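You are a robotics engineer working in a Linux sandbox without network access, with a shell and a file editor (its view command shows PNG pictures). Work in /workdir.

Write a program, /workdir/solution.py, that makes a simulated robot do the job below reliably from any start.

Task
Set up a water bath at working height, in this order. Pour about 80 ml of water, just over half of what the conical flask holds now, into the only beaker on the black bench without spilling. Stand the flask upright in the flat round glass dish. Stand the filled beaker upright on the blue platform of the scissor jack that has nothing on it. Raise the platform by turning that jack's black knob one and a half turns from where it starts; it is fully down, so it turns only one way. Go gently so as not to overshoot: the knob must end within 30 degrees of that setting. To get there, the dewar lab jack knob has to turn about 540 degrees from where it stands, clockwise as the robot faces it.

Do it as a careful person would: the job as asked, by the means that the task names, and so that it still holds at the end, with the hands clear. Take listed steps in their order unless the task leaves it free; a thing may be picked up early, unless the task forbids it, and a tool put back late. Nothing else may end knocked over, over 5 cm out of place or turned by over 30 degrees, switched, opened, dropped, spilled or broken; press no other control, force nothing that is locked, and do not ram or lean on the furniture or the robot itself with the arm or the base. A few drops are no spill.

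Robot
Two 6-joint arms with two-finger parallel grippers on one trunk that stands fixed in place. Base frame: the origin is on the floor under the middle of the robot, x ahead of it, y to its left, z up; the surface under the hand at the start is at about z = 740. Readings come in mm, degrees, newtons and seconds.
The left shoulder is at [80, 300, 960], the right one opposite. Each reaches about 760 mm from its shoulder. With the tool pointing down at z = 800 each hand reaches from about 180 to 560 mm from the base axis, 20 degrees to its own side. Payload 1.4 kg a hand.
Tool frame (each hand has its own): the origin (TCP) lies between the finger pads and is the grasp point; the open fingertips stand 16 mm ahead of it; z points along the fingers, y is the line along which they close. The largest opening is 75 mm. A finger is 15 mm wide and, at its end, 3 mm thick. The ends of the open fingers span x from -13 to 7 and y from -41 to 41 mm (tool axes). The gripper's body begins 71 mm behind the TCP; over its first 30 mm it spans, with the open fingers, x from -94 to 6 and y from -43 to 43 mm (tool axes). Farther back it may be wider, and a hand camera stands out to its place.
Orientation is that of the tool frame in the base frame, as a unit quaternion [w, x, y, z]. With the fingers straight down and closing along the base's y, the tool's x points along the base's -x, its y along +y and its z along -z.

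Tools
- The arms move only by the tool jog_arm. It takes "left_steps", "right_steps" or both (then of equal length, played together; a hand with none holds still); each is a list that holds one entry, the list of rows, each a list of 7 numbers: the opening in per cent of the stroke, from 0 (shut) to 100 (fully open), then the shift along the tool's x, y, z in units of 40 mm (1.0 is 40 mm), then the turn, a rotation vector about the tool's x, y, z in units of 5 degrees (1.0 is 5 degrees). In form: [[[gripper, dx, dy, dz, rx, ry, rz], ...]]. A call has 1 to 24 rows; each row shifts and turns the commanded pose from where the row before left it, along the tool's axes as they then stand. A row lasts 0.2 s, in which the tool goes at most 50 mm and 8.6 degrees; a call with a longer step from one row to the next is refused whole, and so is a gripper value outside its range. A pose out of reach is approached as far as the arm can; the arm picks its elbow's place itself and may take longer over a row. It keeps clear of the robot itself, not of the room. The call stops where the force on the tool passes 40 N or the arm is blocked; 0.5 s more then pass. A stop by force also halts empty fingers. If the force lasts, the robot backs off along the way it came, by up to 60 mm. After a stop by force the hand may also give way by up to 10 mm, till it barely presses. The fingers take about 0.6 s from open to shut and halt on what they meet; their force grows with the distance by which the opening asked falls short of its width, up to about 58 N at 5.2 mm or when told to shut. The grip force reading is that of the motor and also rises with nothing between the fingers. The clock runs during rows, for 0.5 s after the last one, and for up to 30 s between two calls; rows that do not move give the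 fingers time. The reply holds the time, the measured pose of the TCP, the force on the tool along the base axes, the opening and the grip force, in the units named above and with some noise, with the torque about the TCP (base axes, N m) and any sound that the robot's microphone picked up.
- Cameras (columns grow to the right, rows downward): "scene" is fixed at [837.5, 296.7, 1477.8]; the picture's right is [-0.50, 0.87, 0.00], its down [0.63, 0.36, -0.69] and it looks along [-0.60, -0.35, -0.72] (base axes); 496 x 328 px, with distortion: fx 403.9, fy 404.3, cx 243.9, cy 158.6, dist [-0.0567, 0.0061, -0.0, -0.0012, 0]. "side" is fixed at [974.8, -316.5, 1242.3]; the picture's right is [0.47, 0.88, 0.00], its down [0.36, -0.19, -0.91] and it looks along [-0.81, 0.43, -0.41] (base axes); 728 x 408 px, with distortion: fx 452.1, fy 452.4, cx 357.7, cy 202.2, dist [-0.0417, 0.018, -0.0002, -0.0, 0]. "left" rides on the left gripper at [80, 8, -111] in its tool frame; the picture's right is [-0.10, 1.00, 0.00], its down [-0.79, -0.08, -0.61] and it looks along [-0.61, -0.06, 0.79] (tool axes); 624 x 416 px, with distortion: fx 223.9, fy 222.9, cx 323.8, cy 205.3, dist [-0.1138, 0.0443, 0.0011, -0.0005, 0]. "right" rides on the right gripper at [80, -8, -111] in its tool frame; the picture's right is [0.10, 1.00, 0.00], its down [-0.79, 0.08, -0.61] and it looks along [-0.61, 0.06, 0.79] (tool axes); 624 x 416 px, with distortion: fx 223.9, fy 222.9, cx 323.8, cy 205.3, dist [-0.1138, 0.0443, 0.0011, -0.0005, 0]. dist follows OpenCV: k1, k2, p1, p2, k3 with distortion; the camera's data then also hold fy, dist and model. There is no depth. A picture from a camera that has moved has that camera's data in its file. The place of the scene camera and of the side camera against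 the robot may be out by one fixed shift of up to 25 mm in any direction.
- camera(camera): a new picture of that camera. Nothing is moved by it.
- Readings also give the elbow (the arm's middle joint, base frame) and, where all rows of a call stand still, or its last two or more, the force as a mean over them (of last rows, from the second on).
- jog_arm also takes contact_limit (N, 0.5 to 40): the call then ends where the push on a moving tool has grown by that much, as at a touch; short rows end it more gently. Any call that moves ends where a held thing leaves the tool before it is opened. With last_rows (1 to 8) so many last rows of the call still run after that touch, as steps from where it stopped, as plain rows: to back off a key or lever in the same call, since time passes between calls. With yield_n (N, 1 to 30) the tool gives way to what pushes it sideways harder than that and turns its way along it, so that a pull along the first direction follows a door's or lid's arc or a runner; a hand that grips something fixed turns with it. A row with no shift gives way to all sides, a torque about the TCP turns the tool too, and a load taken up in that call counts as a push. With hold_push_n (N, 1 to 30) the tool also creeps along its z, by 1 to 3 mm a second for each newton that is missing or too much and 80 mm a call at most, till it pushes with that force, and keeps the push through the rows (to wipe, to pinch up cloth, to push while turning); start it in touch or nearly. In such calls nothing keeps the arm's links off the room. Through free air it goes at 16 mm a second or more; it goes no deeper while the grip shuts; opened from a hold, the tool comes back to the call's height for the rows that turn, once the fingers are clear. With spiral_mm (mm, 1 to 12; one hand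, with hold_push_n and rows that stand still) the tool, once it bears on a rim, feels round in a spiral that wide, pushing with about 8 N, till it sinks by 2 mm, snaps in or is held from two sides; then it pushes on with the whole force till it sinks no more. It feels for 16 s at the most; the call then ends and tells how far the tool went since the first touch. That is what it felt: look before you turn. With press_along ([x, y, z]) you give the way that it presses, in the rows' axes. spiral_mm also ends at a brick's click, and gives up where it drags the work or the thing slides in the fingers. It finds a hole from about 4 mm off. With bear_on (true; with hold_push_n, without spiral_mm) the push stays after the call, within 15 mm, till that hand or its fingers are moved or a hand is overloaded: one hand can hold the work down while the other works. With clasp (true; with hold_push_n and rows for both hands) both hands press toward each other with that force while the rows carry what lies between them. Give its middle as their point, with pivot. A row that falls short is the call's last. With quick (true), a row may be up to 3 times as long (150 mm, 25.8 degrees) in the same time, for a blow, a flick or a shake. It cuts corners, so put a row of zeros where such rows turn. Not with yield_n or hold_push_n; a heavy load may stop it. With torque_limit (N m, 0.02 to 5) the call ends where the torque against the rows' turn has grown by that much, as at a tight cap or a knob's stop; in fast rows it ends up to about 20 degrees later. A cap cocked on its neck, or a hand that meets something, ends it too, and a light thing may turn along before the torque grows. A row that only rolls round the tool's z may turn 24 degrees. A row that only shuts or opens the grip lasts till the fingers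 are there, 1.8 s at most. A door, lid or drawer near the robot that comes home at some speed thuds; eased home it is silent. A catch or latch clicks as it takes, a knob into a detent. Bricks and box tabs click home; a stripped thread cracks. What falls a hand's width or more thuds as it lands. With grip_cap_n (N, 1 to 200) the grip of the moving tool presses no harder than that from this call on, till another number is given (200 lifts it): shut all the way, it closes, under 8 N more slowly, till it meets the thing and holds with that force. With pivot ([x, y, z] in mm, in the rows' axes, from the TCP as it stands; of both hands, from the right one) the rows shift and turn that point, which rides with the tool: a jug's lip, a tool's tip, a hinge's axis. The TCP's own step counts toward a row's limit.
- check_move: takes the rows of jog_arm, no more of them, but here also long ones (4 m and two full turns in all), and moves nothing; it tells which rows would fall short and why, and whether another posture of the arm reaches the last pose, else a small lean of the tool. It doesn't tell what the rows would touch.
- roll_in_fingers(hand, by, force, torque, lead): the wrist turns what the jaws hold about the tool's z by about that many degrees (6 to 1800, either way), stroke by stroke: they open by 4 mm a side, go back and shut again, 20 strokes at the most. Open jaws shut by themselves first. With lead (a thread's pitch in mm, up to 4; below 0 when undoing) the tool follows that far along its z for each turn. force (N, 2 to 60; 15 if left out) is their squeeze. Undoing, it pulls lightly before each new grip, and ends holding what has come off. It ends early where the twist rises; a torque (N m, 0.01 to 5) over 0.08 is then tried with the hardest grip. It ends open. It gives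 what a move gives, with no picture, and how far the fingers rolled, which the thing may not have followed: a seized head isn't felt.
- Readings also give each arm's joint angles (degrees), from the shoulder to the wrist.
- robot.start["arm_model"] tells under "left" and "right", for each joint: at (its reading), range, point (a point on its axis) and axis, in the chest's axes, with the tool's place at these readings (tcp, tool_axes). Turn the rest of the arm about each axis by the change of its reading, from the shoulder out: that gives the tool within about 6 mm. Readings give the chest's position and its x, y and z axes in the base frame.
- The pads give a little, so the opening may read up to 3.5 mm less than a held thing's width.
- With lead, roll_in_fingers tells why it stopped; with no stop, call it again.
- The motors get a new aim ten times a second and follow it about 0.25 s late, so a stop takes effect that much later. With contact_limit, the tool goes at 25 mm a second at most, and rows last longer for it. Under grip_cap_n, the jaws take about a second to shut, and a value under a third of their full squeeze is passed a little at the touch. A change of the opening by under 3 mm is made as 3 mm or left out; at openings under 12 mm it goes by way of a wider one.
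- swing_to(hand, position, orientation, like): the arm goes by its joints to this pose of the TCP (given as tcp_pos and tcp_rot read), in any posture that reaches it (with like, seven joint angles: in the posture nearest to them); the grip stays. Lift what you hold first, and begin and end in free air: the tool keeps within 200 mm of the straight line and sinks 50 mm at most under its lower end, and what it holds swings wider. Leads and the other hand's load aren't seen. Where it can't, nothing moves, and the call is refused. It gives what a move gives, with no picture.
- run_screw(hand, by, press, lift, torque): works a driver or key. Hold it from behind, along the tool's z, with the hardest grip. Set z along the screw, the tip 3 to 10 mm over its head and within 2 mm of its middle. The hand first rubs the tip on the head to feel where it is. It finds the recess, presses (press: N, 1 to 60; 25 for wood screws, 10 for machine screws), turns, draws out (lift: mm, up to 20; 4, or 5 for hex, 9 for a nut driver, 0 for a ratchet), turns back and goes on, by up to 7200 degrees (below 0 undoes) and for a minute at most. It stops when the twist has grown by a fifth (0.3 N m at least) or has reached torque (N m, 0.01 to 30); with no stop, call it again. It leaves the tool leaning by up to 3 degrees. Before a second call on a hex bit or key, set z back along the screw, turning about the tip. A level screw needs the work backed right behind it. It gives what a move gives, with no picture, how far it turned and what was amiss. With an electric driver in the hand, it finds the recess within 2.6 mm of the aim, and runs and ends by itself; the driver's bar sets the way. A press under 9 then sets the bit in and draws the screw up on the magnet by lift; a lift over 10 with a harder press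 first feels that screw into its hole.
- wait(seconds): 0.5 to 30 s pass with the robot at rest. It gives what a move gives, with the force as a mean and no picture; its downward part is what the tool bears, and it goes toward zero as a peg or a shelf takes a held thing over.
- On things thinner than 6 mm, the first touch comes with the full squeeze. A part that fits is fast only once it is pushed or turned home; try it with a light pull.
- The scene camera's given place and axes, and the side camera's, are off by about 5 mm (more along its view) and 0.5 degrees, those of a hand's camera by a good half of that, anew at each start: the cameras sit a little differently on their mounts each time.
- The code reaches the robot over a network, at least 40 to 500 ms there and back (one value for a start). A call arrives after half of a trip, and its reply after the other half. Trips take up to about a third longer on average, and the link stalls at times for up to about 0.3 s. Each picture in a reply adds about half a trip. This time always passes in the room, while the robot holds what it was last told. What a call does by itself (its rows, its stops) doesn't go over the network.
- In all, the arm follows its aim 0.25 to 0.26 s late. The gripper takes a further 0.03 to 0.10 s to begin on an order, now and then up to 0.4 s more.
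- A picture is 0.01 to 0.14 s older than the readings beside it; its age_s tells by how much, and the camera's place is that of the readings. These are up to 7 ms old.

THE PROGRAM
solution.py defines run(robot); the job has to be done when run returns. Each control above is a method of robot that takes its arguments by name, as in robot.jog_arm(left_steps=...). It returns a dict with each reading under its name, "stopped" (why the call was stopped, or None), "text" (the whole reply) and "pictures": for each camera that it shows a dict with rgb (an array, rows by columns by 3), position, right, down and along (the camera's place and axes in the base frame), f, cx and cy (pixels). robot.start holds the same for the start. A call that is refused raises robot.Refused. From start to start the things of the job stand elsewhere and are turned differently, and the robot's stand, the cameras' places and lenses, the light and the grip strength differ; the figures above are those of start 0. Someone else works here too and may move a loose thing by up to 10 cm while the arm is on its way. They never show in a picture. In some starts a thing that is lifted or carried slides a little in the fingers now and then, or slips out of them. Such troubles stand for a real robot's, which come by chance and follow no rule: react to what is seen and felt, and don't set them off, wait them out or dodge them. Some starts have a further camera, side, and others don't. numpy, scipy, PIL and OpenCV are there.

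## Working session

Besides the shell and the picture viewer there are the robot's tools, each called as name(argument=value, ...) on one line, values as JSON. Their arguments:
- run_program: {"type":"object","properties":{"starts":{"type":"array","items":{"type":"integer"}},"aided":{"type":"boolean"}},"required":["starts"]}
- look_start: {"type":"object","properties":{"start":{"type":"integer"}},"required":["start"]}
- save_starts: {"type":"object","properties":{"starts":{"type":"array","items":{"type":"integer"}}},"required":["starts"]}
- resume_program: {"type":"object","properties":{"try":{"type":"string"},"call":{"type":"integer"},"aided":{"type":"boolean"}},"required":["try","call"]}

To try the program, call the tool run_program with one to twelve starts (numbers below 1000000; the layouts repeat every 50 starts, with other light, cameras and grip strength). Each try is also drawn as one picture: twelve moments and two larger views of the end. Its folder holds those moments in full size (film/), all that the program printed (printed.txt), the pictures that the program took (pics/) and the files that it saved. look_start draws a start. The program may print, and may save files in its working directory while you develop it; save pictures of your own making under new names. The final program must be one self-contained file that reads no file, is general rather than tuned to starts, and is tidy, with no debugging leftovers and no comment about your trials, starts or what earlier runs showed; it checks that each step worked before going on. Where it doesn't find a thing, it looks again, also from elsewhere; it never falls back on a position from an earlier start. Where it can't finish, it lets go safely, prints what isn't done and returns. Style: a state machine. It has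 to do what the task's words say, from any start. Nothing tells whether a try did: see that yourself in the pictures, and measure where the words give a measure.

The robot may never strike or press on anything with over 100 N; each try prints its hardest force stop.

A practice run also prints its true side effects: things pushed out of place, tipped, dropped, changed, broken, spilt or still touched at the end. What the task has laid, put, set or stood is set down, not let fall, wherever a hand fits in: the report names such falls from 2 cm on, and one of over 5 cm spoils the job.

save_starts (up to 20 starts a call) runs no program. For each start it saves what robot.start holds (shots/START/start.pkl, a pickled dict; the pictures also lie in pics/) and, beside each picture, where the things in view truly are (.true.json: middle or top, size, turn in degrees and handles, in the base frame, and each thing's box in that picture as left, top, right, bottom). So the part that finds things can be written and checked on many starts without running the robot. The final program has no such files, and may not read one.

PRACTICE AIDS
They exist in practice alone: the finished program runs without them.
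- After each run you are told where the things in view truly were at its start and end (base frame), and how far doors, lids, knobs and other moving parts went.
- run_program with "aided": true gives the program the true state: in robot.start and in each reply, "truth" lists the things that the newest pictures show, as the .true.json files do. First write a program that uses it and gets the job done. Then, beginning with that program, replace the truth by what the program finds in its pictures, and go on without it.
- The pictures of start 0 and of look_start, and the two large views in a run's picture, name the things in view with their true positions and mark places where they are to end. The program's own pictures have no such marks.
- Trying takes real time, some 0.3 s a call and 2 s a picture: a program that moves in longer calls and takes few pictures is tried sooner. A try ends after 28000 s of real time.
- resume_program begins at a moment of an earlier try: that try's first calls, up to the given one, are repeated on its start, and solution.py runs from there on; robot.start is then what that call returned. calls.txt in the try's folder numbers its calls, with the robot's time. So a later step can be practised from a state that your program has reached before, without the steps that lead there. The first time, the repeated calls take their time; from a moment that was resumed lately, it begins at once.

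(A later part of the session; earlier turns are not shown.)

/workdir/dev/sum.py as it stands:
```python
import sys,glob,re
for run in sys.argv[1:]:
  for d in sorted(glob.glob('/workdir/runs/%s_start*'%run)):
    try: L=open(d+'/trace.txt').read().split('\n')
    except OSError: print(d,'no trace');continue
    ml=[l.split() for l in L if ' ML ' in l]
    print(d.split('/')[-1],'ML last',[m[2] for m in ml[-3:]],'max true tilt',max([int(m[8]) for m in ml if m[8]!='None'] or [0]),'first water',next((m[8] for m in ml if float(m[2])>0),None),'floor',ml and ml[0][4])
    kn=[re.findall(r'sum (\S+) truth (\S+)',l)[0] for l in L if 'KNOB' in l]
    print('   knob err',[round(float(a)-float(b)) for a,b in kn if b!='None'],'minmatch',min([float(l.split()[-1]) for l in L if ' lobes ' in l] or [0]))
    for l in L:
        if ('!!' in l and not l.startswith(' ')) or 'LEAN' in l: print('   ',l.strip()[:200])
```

run_program(starts=[164,165,168,169,170,171,172,173], aided=true)

```text
start 164: the program ran to its end; ended at 651 s after 459 calls; force stops 0; side effects: none; picture: runs/054_start164/film.png
truly, at the start (base frame, mm): conical flask middle [611.0, -181.0, 812.0], turned 119.0 degrees; lab beaker middle [377.0, 164.0, 787.0], turned -134.0 degrees; petri dish middle [421.0, -295.0, 747.0], turned -109.0 degrees; dewar lab jack top top [580.0, 0.0, 796.0], turned -90.0 degrees; dewar lab jack knob middle [483.0, 0.0, 768.0], turned to -0.0 degrees (shut 0.0, open 5040.0); wiping cloth middle [457.0, 478.0, 741.0], its own corners [[334.0, 604.0, 741.0], [330.0, 365.0, 741.0], [571.0, 358.0, 741.0], [576.0, 597.0, 741.0]], 100% lying open; lid middle [640.0, 360.0, 829.0], turned -90.0 degrees; silica sand jar middle [640.0, 360.0, 786.0],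 turned -90.0 degrees; soapy water tray middle [628.0, -400.0, 761.0], turned -90.0 degrees; lab thermometer middle [360.0, -550.0, 745.0], turned -90.0 degrees; silica gel jar middle [640.0, 440.0, 786.0], turned -90.0 degrees; marker pen middle [430.0, -600.0, 749.0], turned -90.0 degrees; dewar lab jack thrust collar middle [490.0, 0.0, 768.0], slid to -0.0 (shut -2.0, open 70.0); front organiser lid middle [747.0, 277.0, 896.0], turned to -0.0 degrees (shut 0.0, open 100.0); dewar lab jack lower inner arm middle [536.0, 0.0, 764.0], turned to -0.0 degrees (shut -2.0, open 62.0); dewar lab jack upper inner arm middle [548.0, 0.0, 779.0], turned to -0.0 degrees (shut -2.0, open 62.0)
truly, at the end (base frame, mm): conical flask middle [423.0, -297.0, 824.0], turned 106.0 degrees; lab beaker middle [581.0, -2.0, 857.0], turned -100.0 degrees; petri dish middle [423.0, -297.0, 747.0], turned -110.0 degrees; dewar lab jack top top [580.0, 0.0, 809.0], turned -90.0 degrees; dewar lab jack knob middle [484.0, 0.0, 775.0], turned to 539.5 degrees (shut 0.0, open 5040.0); lid middle [640.0, 360.0, 829.0], turned -90.0 degrees; wiping cloth middle [457.0, 478.0, 741.0], its own corners [[334.0, 604.0, 741.0], [330.0, 365.0, 741.0], [571.0, 358.0, 741.0], [576.0, 597.0, 741.0]], 100% lying open; silica sand jar middle [640.0, 360.0, 786.0], turned -90.0 degrees; front organiser lid middle [747.0, 277.0, 896.0], turned to -0.0 degrees (shut 0.0, open 100.0); soapy water tray middle [628.0, -400.0, 761.0], turned -90.0 degrees; lab thermometer middle [360.0, -550.0, 745.0], turned -90.0 degrees; marker pen middle [430.0, -600.0, 749.0], turned -90.0 degrees; slit foam collar middle [815.0, -386.0, 907.0]; second organiser lid middle [804.0, 277.0, 896.0], turned to -0.0 degrees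 (shut 0.0, open 100.0); foam pad middle [812.0, -384.0, 882.0]; ultrasonic cleaner lid middle [812.0, -396.0, 867.0], turned to -0.0 degrees (shut 0.0, open 100.0)
truly, parts that move: dewar lab jack knob turns from 0 (shut) to 5040 (open) degrees: -0 at the start, -0 to 539.5 on the way, 539.5 at the end; dewar lab jack thrust collar slides from -2 (shut) to 70 (open) mm: -0 at the start, -0 to 6.8 on the way, 6.8 at the end; front organiser lid turns from 0 (shut) to 100 (open) degrees: -0 at the start, -0 to -0 on the way, -0 at the end; dewar lab jack lower inner arm turns from -2 (shut) to 62 (open) degrees: -0 at the start, -0 to 2.4 on the way, 2.4 at the end; dewar lab jack upper inner arm turns from -2 (shut) to 62 (open) degrees: -0 at the start, -0 to 4.8 on the way, 4.8 at the end; dewar lab jack platform slides from 0 (shut) to 126 (open) mm: -0 at the start, -0 to 13.5 on the way, 13.5 at the end; dewar lab jack upper outer arm turns from -2 (shut) to 62 (open) degrees: -0 at the start, -0 to 4.8 on the way, 4.8 at the end; dewar lab jack lower outer arm turns from -2 (shut) to 62 (open) degrees: -0 at the start, -0 to 4.8 on the way, 4.8 at the end

start 165: the program ran to its end; ended at 820 s after 500 calls; force stops 0; side effects: none; picture: runs/054_start165/film.png
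truly, at the start (base frame, mm): conical flask middle [408.0, -220.0, 812.0], turned -138.0 degrees; lab beaker middle [610.0, 271.0, 787.0], turned 134.0 degrees; petri dish middle [293.0, -148.0, 747.0], turned -29.0 degrees; dewar lab jack top top [587.0, -21.0, 796.0], turned -135.0 degrees; dewar lab jack knob middle [518.0, 47.0, 768.0], turned to -0.0 degrees (shut 0.0, open 5040.0); soapy water tray middle [338.0, -338.0, 761.0], turned -135.0 degrees; foam pad middle [480.0, -457.0, 882.0]; ultrasonic cleaner start key middle [538.0, -386.0, 815.0], slid to -0.0 (shut 0.0, open 2.0); slit foam collar middle [480.0, -461.0, 907.0]; ultrasonic cleaner lid middle [471.0, -465.0, 867.0], turned to -0.0 degrees (shut 0.0, open 100.0); ultrasonic cleaner middle [479.0, -470.0, 802.0], turned -136.0 degrees; spare lead plug middle [584.0, -383.0, 748.0], turned -135.0 degrees; method sheet middle [664.0, -304.0, 740.0], its own corners [[639.0, -149.0, 740.0], [509.0, -276.0, 740.0], [688.0, -460.0, 740.0], [818.0, -333.0, 740.0]], 100% lying open; dewar lab jack thrust collar middle [524.0, 42.0, 768.0], slid to -0.0 (shut -2.0, open 70.0); measuring jug middle [205.0, -559.0, 812.0], turned -115.0 degrees; steel ferrule middle [709.0, -359.0, 744.0], turned -135.0 degrees
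truly, at the end (base frame, mm): conical flask middle [292.0, -149.0, 824.0], turned -127.0 degrees; lab beaker middle [588.0, -26.0, 857.0], turned 104.0 degrees; petri dish middle [292.0, -149.0, 747.0], turned -31.0 degrees; dewar lab jack top top [586.0, -20.0, 809.0], turned -135.0 degrees; dewar lab jack knob middle [518.0, 48.0, 775.0], turned to 537.8 degrees (shut 0.0, open 5040.0); slit foam collar middle [480.0, -461.0, 907.0]; foam pad middle [480.0, -457.0, 882.0]; ultrasonic cleaner lid middle [471.0, -465.0, 867.0], turned to -0.0 degrees (shut 0.0, open 100.0); ultrasonic cleaner start key middle [538.0, -386.0, 815.0], slid to -0.0 (shut 0.0, open 2.0); ultrasonic cleaner middle [479.0, -470.0, 802.0], turned -136.0 degrees; soapy water tray middle [338.0, -338.0, 761.0], turned -135.0 degrees; lower rod holder bolt middle [627.0, -628.0, 1075.0], turned to 0.0 degrees (shut 0.0, open 360.0); lower rod holder middle [601.0, -654.0, 1078.0], slid to 0.0 (shut 0.0, open 170.0); spare lead plug middle [584.0, -383.0, 748.0], turned -135.0 degrees; measuring jug middle [205.0, -559.0, 812.0], turned -115.0 degrees; method sheet middle [664.0, -304.0, 740.0], its own corners [[639.0, -149.0, 740.0], [509.0, -276.0, 740.0], [688.0, -460.0, 740.0], [818.0, -333.0, 740.0]], 100% lying open
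truly, parts that move: dewar lab jack knob turns from 0 (shut) to 5040 (open) degrees: -0 at the start, -0 to 537.8 on the way, 537.8 at the end; ultrasonic cleaner start key slides from 0 (shut) to 2 (open) mm: -0 at the start, -0 to -0 on the way, -0 at the end; ultrasonic cleaner lid turns from 0 (shut) to 100 (open) degrees: -0 at the start, -0 to -0 on the way, -0 at the end; dewar lab jack thrust collar slides from -2 (shut) to 70 (open) mm: -0 at the start, -0 to 6.8 on the way, 6.8 at the end; dewar lab jack platform slides from 0 (shut) to 126 (open) mm: -0 at the start, -0 to 13.4 on the way, 13.4 at the end; dewar lab jack upper inner arm turns from -2 (shut) to 62 (open) degrees: -0 at the start, -0 to 4.8 on the way, 4.8 at the end; dewar lab jack upper outer arm turns from -2 (shut) to 62 (open) degrees: -0 at the start, -0 to 4.8 on the way, 4.8 at the end; dewar lab jack lower inner arm turns from -2 (shut) to 62 (open) degrees: -0 at the start, -0 to 2.4 on the way, 2.4 at the end

start 168: the program ran to its end; ended at 1152 s after 599 calls; force stops 0; side effects: none; picture: runs/054_start168/film.png
truly, at the start (base frame, mm): conical flask middle [646.0, -244.0, 812.0], turned -149.0 degrees; lab beaker middle [389.0, 191.0, 787.0], turned 56.0 degrees; petri dish middle [438.0, -220.0, 747.0], turned 69.0 degrees; dewar lab jack top top [580.0, -50.0, 796.0], turned -90.0 degrees; dewar lab jack knob middle [483.0, -50.0, 768.0], turned to -0.0 degrees (shut 0.0, open 5040.0); wiping cloth middle [457.0, 428.0, 741.0], its own corners [[334.0, 554.0, 741.0], [330.0, 315.0, 741.0], [571.0, 308.0, 741.0], [576.0, 547.0, 741.0]], 100% lying open; lid middle [640.0, 310.0, 829.0], turned -90.0 degrees; lid middle [640.0, 390.0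, 829.0], turned -90.0 degrees; silica sand jar middle [640.0, 310.0, 786.0], turned -90.0 degrees; silica gel jar middle [640.0, 390.0, 786.0], turned -90.0 degrees; dewar lab jack thrust collar middle [490.0, -50.0, 768.0], slid to -0.0 (shut -2.0, open 70.0); soapy water tray middle [628.0, -450.0, 761.0], turned -90.0 degrees; dewar lab jack lower inner arm middle [536.0, -50.0, 764.0], turned to -0.0 degrees (shut -2.0, open 62.0); dewar lab jack upper inner arm middle [548.0, -50.0, 779.0], turned to -0.0 degrees (shut -2.0, open 62.0); dewar lab jack platform middle [580.0, -50.0, 793.0], slid to -0.0 (shut 0.0, open 126.0); lab thermometer middle [360.0, -600.0, 745.0], turned -90.0 degrees
truly, at the end (base frame, mm): conical flask middle [439.0, -222.0, 824.0], turned -154.0 degrees; lab beaker middle [576.0, -53.0, 857.0], turned 74.0 degrees; petri dish middle [439.0, -222.0, 747.0], turned 68.0 degrees; dewar lab jack top top [575.0, -49.0, 810.0], turned -90.0 degrees; dewar lab jack knob middle [479.0, -49.0, 775.0], turned to 540.8 degrees (shut 0.0, open 5040.0); lid middle [640.0, 310.0, 829.0], turned -90.0 degrees; lid middle [640.0, 390.0, 829.0], turned -90.0 degrees; wiping cloth middle [457.0, 428.0, 741.0], its own corners [[334.0, 554.0, 741.0], [330.0, 315.0, 741.0], [571.0, 308.0, 741.0], [576.0, 547.0, 741.0]], 100% lying open; silica sand jar middle [640.0, 310.0, 786.0], turned -90.0 degrees; silica gel jar middle [640.0, 390.0, 786.0], turned -90.0 degrees; soapy water tray middle [628.0, -450.0, 761.0], turned -90.0 degrees; front organiser lid middle [747.0, 227.0, 896.0], turned to -0.0 degrees (shut 0.0, open 100.0); lab thermometer middle [360.0, -600.0, 745.0], turned -90.0 degrees; dewar lab jack thrust collar middle [487.0,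 -49.0, 775.0], slid to 6.8 (shut -2.0, open 70.0); dewar lab jack platform middle [575.0, -49.0, 807.0], slid to 13.5 (shut 0.0, open 126.0); slit foam collar middle [815.0, -436.0, 907.0]
truly, parts that move: dewar lab jack knob turns from 0 (shut) to 5040 (open) degrees: -0 at the start, -0 to 540.8 on the way, 540.8 at the end; dewar lab jack thrust collar slides from -2 (shut) to 70 (open) mm: -0 at the start, -0 to 6.8 on the way, 6.8 at the end; dewar lab jack lower inner arm turns from -2 (shut) to 62 (open) degrees: -0 at the start, -0 to 2.4 on the way, 2.4 at the end; dewar lab jack upper inner arm turns from -2 (shut) to 62 (open) degrees: -0 at the start, -0 to 4.9 on the way, 4.9 at the end; dewar lab jack platform slides from 0 (shut) to 126 (open) mm: -0 at the start, -0 to 13.5 on the way, 13.5 at the end; front organiser lid turns from 0 (shut) to 100 (open) degrees: -0 at the start, -0 to -0 on the way, -0 at the end; dewar lab jack upper outer arm turns from -2 (shut) to 62 (open) degrees: -0 at the start, -0 to 4.9 on the way, 4.9 at the end; dewar lab jack lower outer arm turns from -2 (shut) to 62 (open) degrees: -0 at the start, -0 to 4.9 on the way, 4.9 at the end
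Trouble: the right arm was stopped: stopped in row 7 (right hand): the held thing left the tool; the commanded pose is now the measured one
Trouble: the right arm was stopped: stopped in row 3 (right hand): the held thing left the tool; the commanded pose is now the measured one
Trouble: the beaker has slid in the fingers

start 169: the program ran to its end; ended at 1090 s after 599 calls; force stops 0; side effects: none; picture: runs/054_start169/film.png
truly, at the start (base frame, mm): conical flask middle [456.0, -299.0, 812.0], turned 32.0 degrees; lab beaker middle [644.0, 164.0, 787.0], turned -80.0 degrees; petri dish middle [340.0, -161.0, 747.0], turned 81.0 degrees; dewar lab jack top top [587.0, -163.0, 796.0], turned -135.0 degrees; dewar lab jack knob middle [518.0, -94.0, 768.0], turned to -0.0 degrees (shut 0.0, open 5040.0); soapy water tray middle [338.0, -479.0, 761.0], turned -135.0 degrees; dewar lab jack platform middle [587.0, -163.0, 793.0], slid to -0.0 (shut 0.0, open 126.0); dewar lab jack upper inner arm middle [565.0, -140.0, 779.0], turned to -0.0 degrees (shut -2.0, open 62.0); dewar lab jack lower inner arm middle [556.0, -132.0, 764.0], turned to -0.0 degrees (shut -2.0, open 62.0); dewar lab jack upper outer arm middle [609.0, -185.0, 779.0], turned to -0.0 degrees (shut -2.0, open 62.0); ultrasonic cleaner start key middle [538.0, -528.0, 815.0], slid to -0.0 (shut 0.0, open 2.0); dewar lab jack lower outer arm middle [618.0, -193.0, 764.0], turned to -0.0 degrees (shut -2.0, open 62.0); dewar lab jack middle [587.0, -163.0, 748.0], turned -135.0 degrees; foam pad middle [480.0, -599.0, 882.0]; slit foam collar middle [480.0, -602.0, 907.0]; ultrasonic cleaner lid middle [471.0, -606.0, 867.0], turned to -0.0 degrees (shut 0.0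, open 100.0)
truly, at the end (base frame, mm): conical flask middle [342.0, -157.0, 824.0], turned 59.0 degrees; lab beaker middle [578.0, -152.0, 857.0], turned -109.0 degrees; petri dish middle [343.0, -157.0, 747.0], turned 80.0 degrees; dewar lab jack top top [587.0, -163.0, 809.0], turned -135.0 degrees; dewar lab jack knob middle [520.0, -96.0, 775.0], turned to 536.6 degrees (shut 0.0, open 5040.0); slit foam collar middle [480.0, -602.0, 907.0]; foam pad middle [480.0, -599.0, 882.0]; ultrasonic cleaner lid middle [471.0, -606.0, 867.0], turned to -0.0 degrees (shut 0.0, open 100.0); ultrasonic cleaner start key middle [538.0, -528.0, 815.0], slid to -0.0 (shut 0.0, open 2.0); soapy water tray middle [338.0, -479.0, 761.0], turned -135.0 degrees; dewar lab jack platform middle [587.0, -163.0, 806.0], slid to 13.4 (shut 0.0, open 126.0); dewar lab jack upper outer arm middle [610.0, -186.0, 791.0], turned to 4.8 degrees (shut -2.0, open 62.0); dewar lab jack upper inner arm middle [566.0, -141.0, 791.0], turned to 4.8 degrees (shut -2.0, open 62.0); ultrasonic cleaner middle [479.0, -612.0, 802.0], turned -136.0 degrees; dewar lab jack lower outer arm middle [618.0, -194.0, 770.0], turned to 4.8 degrees (shut -2.0, open 62.0); dewar lab jack lower inner arm middle [557.0, -133.0, 770.0], turned to 2.4 degrees (shut -2.0, open 62.0)
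truly, parts that move: dewar lab jack knob turns from 0 (shut) to 5040 (open) degrees: -0 at the start, -0 to 536.6 on the way, 536.6 at the end; dewar lab jack platform slides from 0 (shut) to 126 (open) mm: -0 at the start, -0 to 13.4 on the way, 13.4 at the end; dewar lab jack upper inner arm turns from -2 (shut) to 62 (open) degrees: -0 at the start, -0 to 4.8 on the way, 4.8 at the end; dewar lab jack lower inner arm turns from -2 (shut) to 62 (open) degrees: -0 at the start, -0 to 2.4 on the way, 2.4 at the end; dewar lab jack upper outer arm turns from -2 (shut) to 62 (open) degrees: -0 at the start, -0 to 4.8 on the way, 4.8 at the end; ultrasonic cleaner start key slides from 0 (shut) to 2 (open) mm: -0 at the start, -0 to -0 on the way, -0 at the end; dewar lab jack lower outer arm turns from -2 (shut) to 62 (open) degrees: -0 at the start, -0 to 4.8 on the way, 4.8 at the end; ultrasonic cleaner lid turns from 0 (shut) to 100 (open) degrees: -0 at the start, -0 to -0 on the way, -0 at the end

start 170: the program ran to its end; ended at 738 s after 541 calls; force stops 0; side effects: none; picture: runs/054_start170/film.png
truly, at the start (base frame, mm): conical flask middle [633.0, -197.0, 812.0], turned -83.0 degrees; lab beaker middle [539.0, 292.0, 787.0], turned 69.0 degrees; petri dish middle [489.0, -342.0, 747.0], turned -56.0 degrees; dewar lab jack top top [580.0, 0.0, 796.0], turned -90.0 degrees; dewar lab jack knob middle [483.0, 0.0, 768.0], turned to -0.0 degrees (shut 0.0, open 5040.0); wiping cloth middle [457.0, 478.0, 741.0], its own corners [[334.0, 604.0, 741.0], [330.0, 365.0, 741.0], [571.0, 358.0, 741.0], [576.0, 597.0, 741.0]], 100% lying open; lid middle [640.0, 360.0, 829.0], turned -90.0 degrees; silica sand jar middle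 [640.0, 360.0, 786.0], turned -90.0 degrees; soapy water tray middle [628.0, -400.0, 761.0], turned -90.0 degrees; lid middle [640.0, 440.0, 829.0], turned -90.0 degrees; lab thermometer middle [360.0, -550.0, 745.0], turned -90.0 degrees; silica gel jar middle [640.0, 440.0, 786.0], turned -90.0 degrees; marker pen middle [430.0, -600.0, 749.0], turned -90.0 degrees; dewar lab jack thrust collar middle [490.0, 0.0, 768.0], slid to -0.0 (shut -2.0, open 70.0); front organiser lid middle [747.0, 277.0, 896.0], turned to -0.0 degrees (shut 0.0, open 100.0); dewar lab jack lower inner arm middle [536.0, 0.0, 764.0], turned to -0.0 degrees (shut -2.0, open 62.0)
truly, at the end (base frame, mm): conical flask middle [492.0, -345.0, 824.0], turned -102.0 degrees; lab beaker middle [579.0, -3.0, 857.0], turned 42.0 degrees; petri dish middle [493.0, -344.0, 747.0], turned -60.0 degrees; dewar lab jack top top [580.0, 0.0, 809.0], turned -90.0 degrees; dewar lab jack knob middle [484.0, 0.0, 775.0], turned to 537.8 degrees (shut 0.0, open 5040.0); lid middle [640.0, 360.0, 829.0], turned -90.0 degrees; lid middle [640.0, 440.0, 829.0], turned -90.0 degrees; wiping cloth middle [457.0, 478.0, 741.0], its own corners [[334.0, 604.0, 741.0], [330.0, 365.0, 741.0], [571.0, 358.0, 741.0], [576.0, 597.0, 741.0]], 100% lying open; soapy water tray middle [628.0, -400.0, 761.0], turned -90.0 degrees; silica sand jar middle [640.0, 360.0, 786.0], turned -90.0 degrees; lab thermometer middle [360.0, -550.0, 745.0], turned -90.0 degrees; front organiser lid middle [747.0, 277.0, 896.0], turned to -0.0 degrees (shut 0.0, open 100.0); silica gel jar middle [640.0, 440.0, 786.0], turned -90.0 degrees; marker pen middle [430.0, -600.0, 749.0], turned -90.0 degrees; slit foam collar middle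 [815.0, -386.0, 907.0]; foam pad middle [812.0, -384.0, 882.0]
truly, parts that move: dewar lab jack knob turns from 0 (shut) to 5040 (open) degrees: -0 at the start, -0 to 537.8 on the way, 537.8 at the end; dewar lab jack thrust collar slides from -2 (shut) to 70 (open) mm: -0 at the start, -0 to -0 on the way, -0 at the end; front organiser lid turns from 0 (shut) to 100 (open) degrees: -0 at the start, -0 to -0 on the way, -0 at the end; dewar lab jack lower inner arm turns from -2 (shut) to 62 (open) degrees: -0 at the start, -0 to 2.4 on the way, 2.4 at the end; dewar lab jack upper inner arm turns from -2 (shut) to 62 (open) degrees: -0 at the start, -0 to 4.8 on the way, 4.8 at the end; dewar lab jack platform slides from 0 (shut) to 126 (open) mm: -0 at the start, -0 to 13.4 on the way, 13.4 at the end; dewar lab jack upper outer arm turns from -2 (shut) to 62 (open) degrees: -0 at the start, -0 to 4.8 on the way, 4.8 at the end; dewar lab jack lower outer arm turns from -2 (shut) to 62 (open) degrees: -0 at the start, -0 to 4.8 on the way, 4.8 at the end
Trouble: the flask cannot be gripped where it stands

start 171: the program ran to its end; ended at 683 s after 453 calls; force stops 0; side effects: none; picture: runs/054_start171/film.png
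truly, at the start (base frame, mm): conical flask middle [569.0, -228.0, 812.0], turned 105.0 degrees; lab beaker middle [365.0, 89.0, 787.0], turned -160.0 degrees; petri dish middle [408.0, -410.0, 747.0], turned 68.0 degrees; dewar lab jack top top [530.0, -50.0, 796.0], turned -90.0 degrees; dewar lab jack knob middle [433.0, -50.0, 768.0], turned to -0.0 degrees (shut 0.0, open 5040.0); wiping cloth middle [407.0, 428.0, 741.0], its own corners [[284.0, 554.0, 741.0], [280.0, 315.0, 741.0], [521.0, 308.0, 741.0], [526.0, 547.0, 741.0]], 100% lying open; lid middle [590.0, 310.0, 829.0], turned -90.0 degrees; lid middle [590.0, 390.0, 829.0], turned -90.0 degrees; silica sand jar middle [590.0, 310.0, 786.0], turned -90.0 degrees; silica gel jar middle [590.0, 390.0, 786.0], turned -90.0 degrees; soapy water tray middle [578.0, -450.0, 761.0], turned -90.0 degrees; dewar lab jack thrust collar middle [440.0, -50.0, 768.0], slid to -0.0 (shut -2.0, open 70.0); dewar lab jack lower inner arm middle [486.0, -50.0, 764.0], turned to -0.0 degrees (shut -2.0, open 62.0); dewar lab jack platform middle [530.0, -50.0, 793.0], slid to -0.0 (shut 0.0, open 126.0); front organiser lid middle [697.0, 227.0, 896.0], turned to -0.0 degrees (shut 0.0, open 100.0); dewar lab jack middle [530.0, -50.0, 748.0], turned -90.0 degrees
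truly, at the end (base frame, mm): conical flask middle [411.0, -413.0, 824.0], turned 80.0 degrees; lab beaker middle [530.0, -53.0, 857.0], turned -123.0 degrees; petri dish middle [412.0, -413.0, 747.0], turned 67.0 degrees; dewar lab jack top top [530.0, -50.0, 809.0], turned -90.0 degrees; dewar lab jack knob middle [434.0, -50.0, 775.0], turned to 537.7 degrees (shut 0.0, open 5040.0); lid middle [590.0, 310.0, 829.0], turned -90.0 degrees; lid middle [590.0, 390.0, 829.0], turned -90.0 degrees; wiping cloth middle [407.0, 428.0, 741.0], its own corners [[284.0, 554.0, 741.0], [280.0, 315.0, 741.0], [521.0, 308.0, 741.0], [526.0, 547.0, 741.0]], 100% lying open; silica sand jar middle [590.0, 310.0, 786.0], turned -90.0 degrees; silica gel jar middle [590.0, 390.0, 786.0], turned -90.0 degrees; front organiser lid middle [697.0, 227.0, 896.0], turned to -0.0 degrees (shut 0.0, open 100.0); soapy water tray middle [578.0, -450.0, 761.0], turned -90.0 degrees; second organiser lid middle [754.0, 227.0, 896.0], turned to -0.0 degrees (shut 0.0, open 100.0); slit foam collar middle [765.0, -436.0, 907.0]; foam pad middle [762.0, -434.0, 882.0]; ultrasonic cleaner lid middle [762.0, -446.0, 867.0], turned to -0.0 degrees (shut 0.0, open 100.0)
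truly, parts that move: dewar lab jack knob turns from 0 (shut) to 5040 (open) degrees: -0 at the start, -0 to 537.7 on the way, 537.7 at the end; dewar lab jack thrust collar slides from -2 (shut) to 70 (open) mm: -0 at the start, -0 to -0 on the way, -0 at the end; dewar lab jack lower inner arm turns from -2 (shut) to 62 (open) degrees: -0 at the start, -0 to 2.4 on the way, 2.4 at the end; dewar lab jack platform slides from 0 (shut) to 126 (open) mm: -0 at the start, -0 to 13.4 on the way, 13.4 at the end; front organiser lid turns from 0 (shut) to 100 (open) degrees: -0 at the start, -0 to -0 on the way, -0 at the end; dewar lab jack upper outer arm turns from -2 (shut) to 62 (open) degrees: -0 at the start, -0 to 4.8 on the way, 4.8 at the end; dewar lab jack lower outer arm turns from -2 (shut) to 62 (open) degrees: -0 at the start, -0 to 4.8 on the way, 4.8 at the end; second organiser lid turns from 0 (shut) to 100 (open) degrees: -0 at the start, -0 to -0 on the way, -0 at the end

start 172: the program ran to its end; ended at 745 s after 472 calls; force stops 0; side effects: none; picture: runs/054_start172/film.png
truly, at the start (base frame, mm): conical flask middle [613.0, -295.0, 812.0], turned -130.0 degrees; lab beaker middle [465.0, 167.0, 787.0], turned -155.0 degrees; petri dish middle [373.0, -215.0, 747.0], turned 3.0 degrees; dewar lab jack top top [580.0, -50.0, 796.0], turned -90.0 degrees; dewar lab jack knob middle [483.0, -50.0, 768.0], turned to -0.0 degrees (shut 0.0, open 5040.0); wiping cloth middle [457.0, 428.0, 741.0], its own corners [[334.0, 554.0, 741.0], [330.0, 315.0, 741.0], [571.0, 308.0, 741.0], [576.0, 547.0, 741.0]], 100% lying open; lid middle [640.0, 310.0, 829.0], turned -90.0 degrees; lid middle [640.0, 390.0, 829.0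], turned -90.0 degrees; silica sand jar middle [640.0, 310.0, 786.0], turned -90.0 degrees; silica gel jar middle [640.0, 390.0, 786.0], turned -90.0 degrees; dewar lab jack thrust collar middle [490.0, -50.0, 768.0], slid to -0.0 (shut -2.0, open 70.0); soapy water tray middle [628.0, -450.0, 761.0], turned -90.0 degrees; dewar lab jack lower inner arm middle [536.0, -50.0, 764.0], turned to -0.0 degrees (shut -2.0, open 62.0); dewar lab jack upper inner arm middle [548.0, -50.0, 779.0], turned to -0.0 degrees (shut -2.0, open 62.0); dewar lab jack platform middle [580.0, -50.0, 793.0], slid to -0.0 (shut 0.0, open 126.0); dewar lab jack middle [580.0, -50.0, 748.0], turned -90.0 degrees
truly, at the end (base frame, mm): conical flask middle [372.0, -215.0, 824.0], turned -118.0 degrees; lab beaker middle [580.0, -51.0, 857.0], turned -171.0 degrees; petri dish middle [372.0, -215.0, 747.0], turned 1.0 degrees; dewar lab jack top top [579.0, -50.0, 809.0], turned -90.0 degrees; dewar lab jack knob middle [483.0, -50.0, 775.0], turned to 536.3 degrees (shut 0.0, open 5040.0); lid middle [640.0, 310.0, 829.0], turned -90.0 degrees; lid middle [640.0, 390.0, 829.0], turned -90.0 degrees; wiping cloth middle [457.0, 428.0, 741.0], its own corners [[334.0, 554.0, 741.0], [330.0, 315.0, 741.0], [571.0, 308.0, 741.0], [576.0, 547.0, 741.0]], 100% lying open; silica sand jar middle [640.0, 310.0, 786.0], turned -90.0 degrees; silica gel jar middle [640.0, 390.0, 786.0], turned -90.0 degrees; front organiser lid middle [747.0, 227.0, 896.0], turned to -0.0 degrees (shut 0.0, open 100.0); soapy water tray middle [628.0, -450.0, 761.0], turned -90.0 degrees; lab thermometer middle [360.0, -600.0, 745.0], turned -90.0 degrees; dewar lab jack thrust collar middle [490.0, -50.0, 775.0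], slid to 6.8 (shut -2.0, open 70.0); dewar lab jack upper inner arm middle [548.0, -50.0, 791.0], turned to 4.8 degrees (shut -2.0, open 62.0); dewar lab jack platform middle [579.0, -50.0, 806.0], slid to 13.4 (shut 0.0, open 126.0)
truly, parts that move: dewar lab jack knob turns from 0 (shut) to 5040 (open) degrees: -0 at the start, -0 to 536.3 on the way, 536.3 at the end; dewar lab jack thrust collar slides from -2 (shut) to 70 (open) mm: -0 at the start, -0 to 6.8 on the way, 6.8 at the end; dewar lab jack lower inner arm turns from -2 (shut) to 62 (open) degrees: -0 at the start, -0 to 2.4 on the way, 2.4 at the end; dewar lab jack upper inner arm turns from -2 (shut) to 62 (open) degrees: -0 at the start, -0 to 4.8 on the way, 4.8 at the end; dewar lab jack platform slides from 0 (shut) to 126 (open) mm: -0 at the start, -0 to 13.4 on the way, 13.4 at the end; front organiser lid turns from 0 (shut) to 100 (open) degrees: -0 at the start, -0 to -0 on the way, -0 at the end; dewar lab jack upper outer arm turns from -2 (shut) to 62 (open) degrees: -0 at the start, -0 to 4.8 on the way, 4.8 at the end; dewar lab jack lower outer arm turns from -2 (shut) to 62 (open) degrees: -0 at the start, -0 to 4.8 on the way, 4.8 at the end

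start 173: the program ran to its end; ended at 927 s after 544 calls; force stops 0; side effects: none; picture: runs/054_start173/film.png
truly, at the start (base frame, mm): conical flask middle [572.0, -232.0, 812.0], turned -110.0 degrees; lab beaker middle [532.0, 180.0, 787.0], turned 45.0 degrees; petri dish middle [381.0, -172.0, 747.0], turned -157.0 degrees; dewar lab jack top top [530.0, 0.0, 796.0], turned -90.0 degrees; dewar lab jack knob middle [433.0, 0.0, 768.0], turned to -0.0 degrees (shut 0.0, open 5040.0); lid middle [590.0, 360.0, 829.0], turned -90.0 degrees; silica sand jar middle [590.0, 360.0, 786.0], turned -90.0 degrees; wiping cloth middle [407.0, 478.0, 741.0], its own corners [[284.0, 604.0, 741.0], [280.0, 365.0, 741.0], [521.0, 358.0, 741.0], [526.0, 597.0, 741.0]], 100% lying open; lid middle [590.0, 440.0, 829.0], turned -90.0 degrees; soapy water tray middle [578.0, -400.0, 761.0], turned -90.0 degrees; silica gel jar middle [590.0, 440.0, 786.0], turned -90.0 degrees; front organiser lid middle [697.0, 277.0, 896.0], turned to -0.0 degrees (shut 0.0, open 100.0); lab thermometer middle [310.0, -550.0, 745.0], turned -90.0 degrees; dewar lab jack thrust collar middle [440.0, 0.0, 768.0], slid to -0.0 (shut -2.0, open 70.0); marker pen middle [380.0, -600.0, 749.0], turned -90.0 degrees; dewar lab jack upper inner arm middle [498.0, 0.0, 779.0], turned to -0.0 degrees (shut -2.0, open 62.0)
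truly, at the end (base frame, mm): conical flask middle [381.0, -172.0, 824.0], turned -83.0 degrees; lab beaker middle [532.0, -1.0, 857.0], turned 29.0 degrees; petri dish middle [381.0, -172.0, 747.0], turned -160.0 degrees; dewar lab jack top top [532.0, 0.0, 809.0], turned -90.0 degrees; dewar lab jack knob middle [436.0, 0.0, 775.0], turned to 539.5 degrees (shut 0.0, open 5040.0); lid middle [590.0, 360.0, 829.0], turned -90.0 degrees; lid middle [590.0, 440.0, 829.0], turned -90.0 degrees; front organiser lid middle [697.0, 277.0, 896.0], turned to -0.0 degrees (shut 0.0, open 100.0); wiping cloth middle [407.0, 478.0, 741.0], its own corners [[284.0, 604.0, 741.0], [280.0, 365.0, 741.0], [521.0, 358.0, 741.0], [526.0, 597.0, 741.0]], 100% lying open; soapy water tray middle [578.0, -400.0, 761.0], turned -90.0 degrees; second organiser lid middle [754.0, 277.0, 896.0], turned to -0.0 degrees (shut 0.0, open 100.0); slit foam collar middle [765.0, -386.0, 907.0]; foam pad middle [762.0, -384.0, 882.0]; lab thermometer middle [310.0, -550.0, 745.0], turned -90.0 degrees; ultrasonic cleaner lid middle [762.0, -396.0, 867.0], turned to -0.0 degrees (shut 0.0, open 100.0); marker pen middle [380.0, -600.0, 749.0], turned -90.0 degrees
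truly, parts that move: dewar lab jack knob turns from 0 (shut) to 5040 (open) degrees: -0 at the start, -0 to 539.5 on the way, 539.5 at the end; front organiser lid turns from 0 (shut) to 100 (open) degrees: -0 at the start, -0 to -0 on the way, -0 at the end; dewar lab jack thrust collar slides from -2 (shut) to 70 (open) mm: -0 at the start, -0 to 6.8 on the way, 6.8 at the end; dewar lab jack upper inner arm turns from -2 (shut) to 62 (open) degrees: -0 at the start, -0 to 4.8 on the way, 4.8 at the end; second organiser lid turns from 0 (shut) to 100 (open) degrees: -0 at the start, -0 to -0 on the way, -0 at the end; dewar lab jack platform slides from 0 (shut) to 126 (open) mm: -0 at the start, -0 to 13.5 on the way, 13.5 at the end; dewar lab jack lower inner arm turns from -2 (shut) to 62 (open) degrees: -0 at the start, -0 to 2.4 on the way, 2.4 at the end; dewar lab jack upper outer arm turns from -2 (shut) to 62 (open) degrees: -0 at the start, -0 to 4.8 on the way, 4.8 at the end
Trouble: the beaker has slid in the fingers
```

```bash
cd /workdir && cp -r src dev/src_054 && python3 dev/sum.py 054 | cut -c1-230; grep -n -B3 -A14 "has slid" runs/054_start168/trace.txt | cut -c1-200 | head -60
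```

```text
054_start164 ML last ['80.1', '80.1', '80.1'] max true tilt 90 first water 83 floor 3.75
   knob err [0, -1, -2, 0, -1, -1, -1, -1, 0, -1, 0, 0, 0, -2, 0, 0, 0, -1] minmatch 0.72
    320 LEAN m 1.17 [ 415.02 -297.81  751.5 ] [0. 3. 0.] true 0
054_start165 ML last ['80.1', '81.0', '81.0'] max true tilt 90 first water 84 floor 4.00
   knob err [0, -2, 0, 3, 0, 1, 1, 0, 1, -1, 0, -1, -1, 0, -1, 2, 0, 0, 0] minmatch 0.49
    440 LEAN m 1.10 [ 284.32 -149.55  751.5 ] [-2. -1.  0.] true 1
054_start168 ML last ['77.5', '77.5', '77.5'] max true tilt 89 first water 83 floor 3.50
   knob err [0, 1, -1, 0, 0, 1, 0, -1, 1, 0, -1, -1, 0, -1, 1, -1, -1, 0] minmatch 0.69
    121 pour !! Trouble('the right arm was stopped: stopped in row 7 (right hand): the held thing left the tool; the commanded pose is now the measured one')
    220 pour !! Trouble('the right arm was stopped: stopped in row 3 (right hand): the held thing left the tool; the commanded pose is now the measured one')
    617 LEAN m 1.09 [ 450.9 -227.3  751.5] [0. 0. 0.] true 1
    654 stand_beaker !! Trouble('the beaker has slid in the fingers')
054_start169 ML last ['78.4', '78.4', '78.4'] max true tilt 89 first water 83 floor 4.75
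   knob err [0, 3, 2, 2, 3, 1, 3, 4, 4, 2, 3, 4, 4, 2, 4, 2, 3, 4, 3, 3, 2, 3, 4, 2, 4, 3, 2, 3, 3, 3] minmatch 0.58
    479 LEAN m 1.12 [ 343.64 -150.07  751.5 ] [0. 1. 0.] true 1
054_start170 ML last ['75.8', '75.8', '75.8'] max true tilt 90 first water 82 floor 4.50
   knob err [0, 2, 0, 0, 2, 0, 1, 1, 0, 1, 1, 0, 2, 1, 2, 2, 1, 0] minmatch 0.69
    306 stand_flask !! Trouble('the flask cannot be gripped where it stands')
    422 LEAN m 1.11 [ 491.25 -358.69  751.5 ] [0. 2. 0.] true 1
054_start171 ML last ['82.7', '83.6', '82.7'] max true tilt 90 first water 82 floor 3.25
   knob err [0, 1, 0, 1, 1, 0, 1, 0, 1, 1, 1, 2, 0, 1, 0, 0, 1, 0] minmatch 0.67
    342 LEAN m 1.05 [ 410.71 -412.85  751.5 ] [0. 0. 0.] true 1
054_start172 ML last ['80.1', '80.1', '80.1'] max true tilt 89 first water 83 floor 3.25
   knob err [0, 2, 1, 0, 1, 1, 1, 0, 0, 1, 1, 2, 2, 1, 1, 2, 1, 1, 1] minmatch 0.66
    370 LEAN m 1.11 [ 366.96 -217.22  751.5 ] [-1.  0.  0.] true 1
054_start173 ML last ['76.6', '76.6', '76.6'] max true tilt 89 first water 84 floor 3.50
   knob err [0, 0, 0, 0, 0, 0, 1, -1, 0, 1, 0, 1, 1, 0, 1, -1, 0, 0] minmatch 0.72
    116 arrange !! Trouble('the beaker has slid in the fingers')
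    546 LEAN m 1.11 [ 383.4 -167.4  751.5] [ 1. -1.  0.] true 1
104-      633 spot ['beaker'] -> [407.59 188.9  740.  ] 
105-    654 FIT beaker foot shift [ 6.   0.  -5.9] ddip 6.0 m 0.32 true tilt 1
106-    654 FIT beaker foot shift [-11.3   0.  -29. ] ddip -8.0 m 1.18 true tilt 1
107:    654 check_grip !! Trouble('the beaker has slid in the fingers')
108:  654 take !! Trouble('the beaker has slid in the fingers')
109:654 stand_beaker !! Trouble('the beaker has slid in the fingers')
110-        664 touch_down ['left'] -> 739.7254583693078 
111-      664 lower ['left'] -> True 
112-      670 let_go ['left'] -> None [('conical', [439.0, -222.0, 824.0], 1), ('lab bea', [388.0, 185.0, 787.0], 0), ('petri d', [439.0, -222.0, 747.0], 0)]
113-    670 stand ['left'] -> None 
114-  670 free_hand ['left'] -> None 
115-  671 free_hand ['right'] -> None 
116-  710 survey [] -> None {'dish': [448.9, -227.3, 740.0], 'flask': [448.9, -227.3, 751.5], 'beaker': [406.6, 182.8, 740.0]}
117-710 recover [] -> next_step 
118-    715 spot ['beaker'] -> [405.65 181.81 740.  ] 
119-  715 locate ['beaker', 'left'] -> [405.65 181.81 740.  ] 
120-      723 spot ['beaker'] -> [406.9  183.31 740.  ] 
121-    745 FIT beaker foot shift [ 0.   1.  -1.5] ddip 0.0 m 1.06 true tilt 0
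122-    745 FIT beaker foot shift [-13.    1.  -10.6] ddip -12.0 m 0.16 true tilt 0
123-    745 check_grip ['left'] ->  [(70.1, np.float64(34.9))]
```

View /workdir/runs/054_start168/film.png

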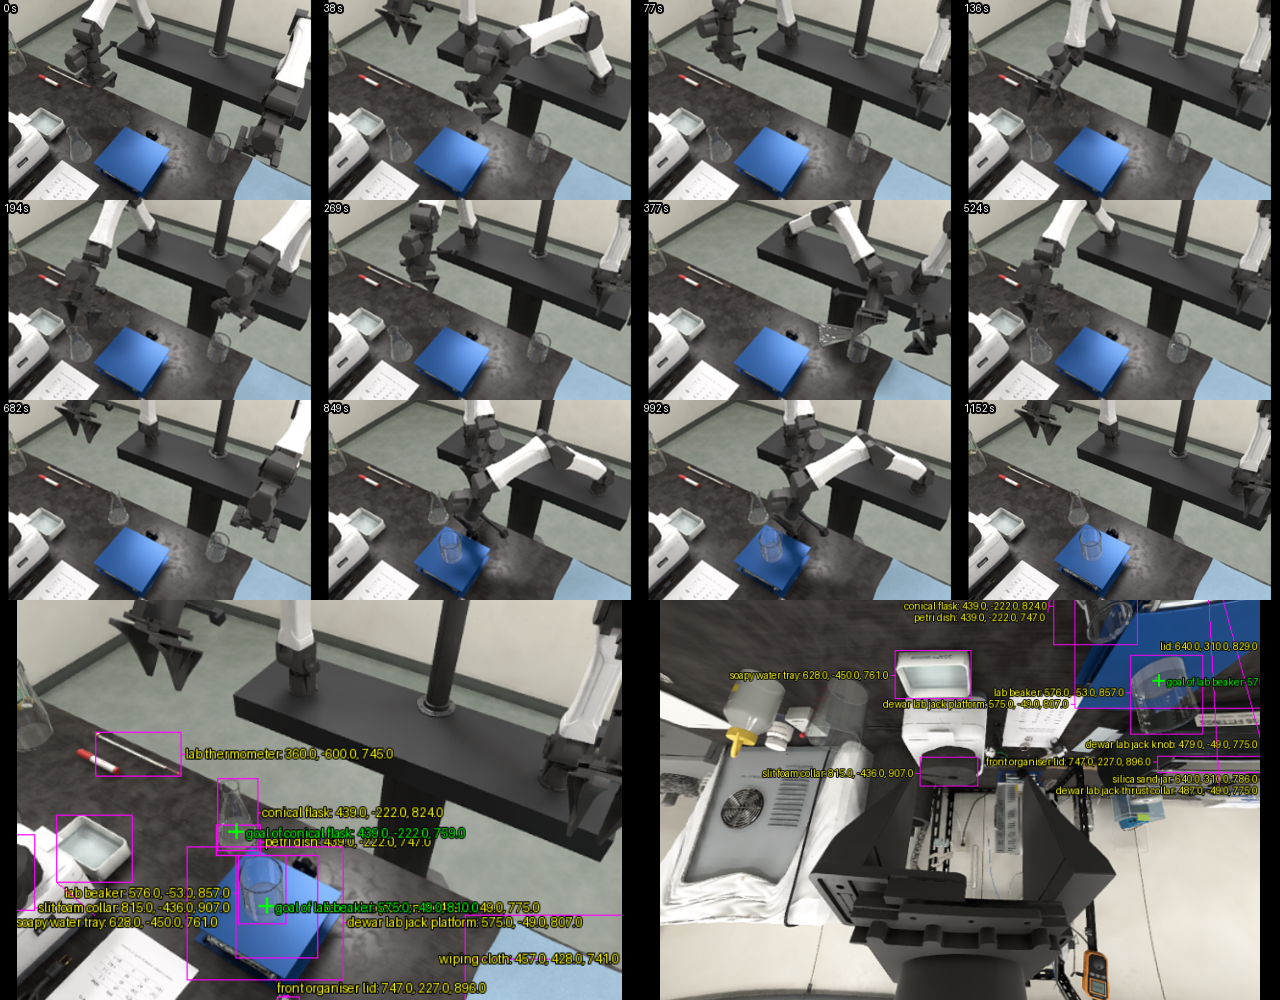

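```bash
cd /workdir && python3 -c "
from PIL import Image
im=Image.open('runs/054_start168/film.png').crop((170,760,520,900)).resize((1400,560),Image.LANCZOS);im.save('/tmp/z.png')"; grep -n -B14 -A14 "cannot be gripped" runs/054_start170/trace.txt | cut -c1-200 | head -50; cat runs/054_start170/printed.txt
```

```text
61-265 FIT flask foot shift [12.1  0.   1.6] ddip 6.0 m 0.56 true tilt 48
62-265 FIT flask foot shift [18.2 -1.   1.4] ddip 9.0 m 0.43 true tilt 48
63-265 FIT flask foot shift [46.2  1.  12.7] ddip 24.0 m 0.49 true tilt 48
64-265 pour [] -> put_flask_back 
65-    283 FIT flask foot shift [ 6.2 -1.  -2.9] ddip 3.0 m 0.23 true tilt 14
66-    283 FIT flask foot shift [ -6.8  -1.  -13.3] ddip -3.0 m 0.19 true tilt 14
67-      290 touch_down ['right'] -> 744.4576734758339 
68-    290 lower ['right'] -> True 
69-    296 let_go ['right'] -> None [('conical', [676.0, -186.0, 813.0], 0), ('lab bea', [471.0, 236.0, 787.0], 0), ('petri d', [489.0, -342.0, 747.0], 0)]
70-  296 stand ['right'] -> None 
71-296 put_flask_back [] -> next_step 
72-    302 spot ['dish'] -> [ 486.73 -355.66  740.  ] 
73-  302 locate ['dish', 'right'] -> [ 486.73 -355.66  740.  ] 
74-      306 spot ['flask'] -> [ 677.36 -203.66  740.  ] 
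75:    306 close_in !! Trouble('the flask cannot be gripped where it stands')
76:  306 take !! Trouble('the flask cannot be gripped where it stands')
77:306 stand_flask !! Trouble('the flask cannot be gripped where it stands')
78-  308 free_hand ['left'] -> None 
79-  309 free_hand ['right'] -> None 
80-  334 survey [] -> None {'dish': [487.5, -353.1, 740.0], 'beaker': [485.1, 226.2, 740.0], 'flask': [677.0, -203.6, 740.0]}
81-334 recover [] -> next_step 
82-    341 spot ['dish'] -> [ 487.5  -354.84  740.  ] 
83-  341 locate ['dish', 'right'] -> [ 487.5  -354.84  740.  ] 
84-      346 spot ['flask'] -> [ 677.25 -204.59  740.  ] 
85-    363 FIT flask foot shift [23.4  1.   3.8] ddip 12.0 m 0.55 true tilt 0
86-    363 FIT flask foot shift [-10.5  -1.  -35.6] ddip -4.0 m 0.13 true tilt 0
87-    363 FIT flask foot shift [23.7  1.5  2.4] ddip 12.0 m 0.73 true tilt 0
88-    363 check_grip ['right'] ->  [(35.1, np.float64(39.8))]
89-  363 take ['right', 'flask', 40] -> None [(35.1, np.float64(39.8))]
90-    378 FIT flask foot shift [-3.7 -1.   7.6] ddip -2.0 m 0.51 true tilt 1
91-    378 FIT flask foot shift [ -4.7  -1.  -20.9] ddip -2.0 m 0.30 true tilt 1
Trouble: the flask cannot be gripped where it stands
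```

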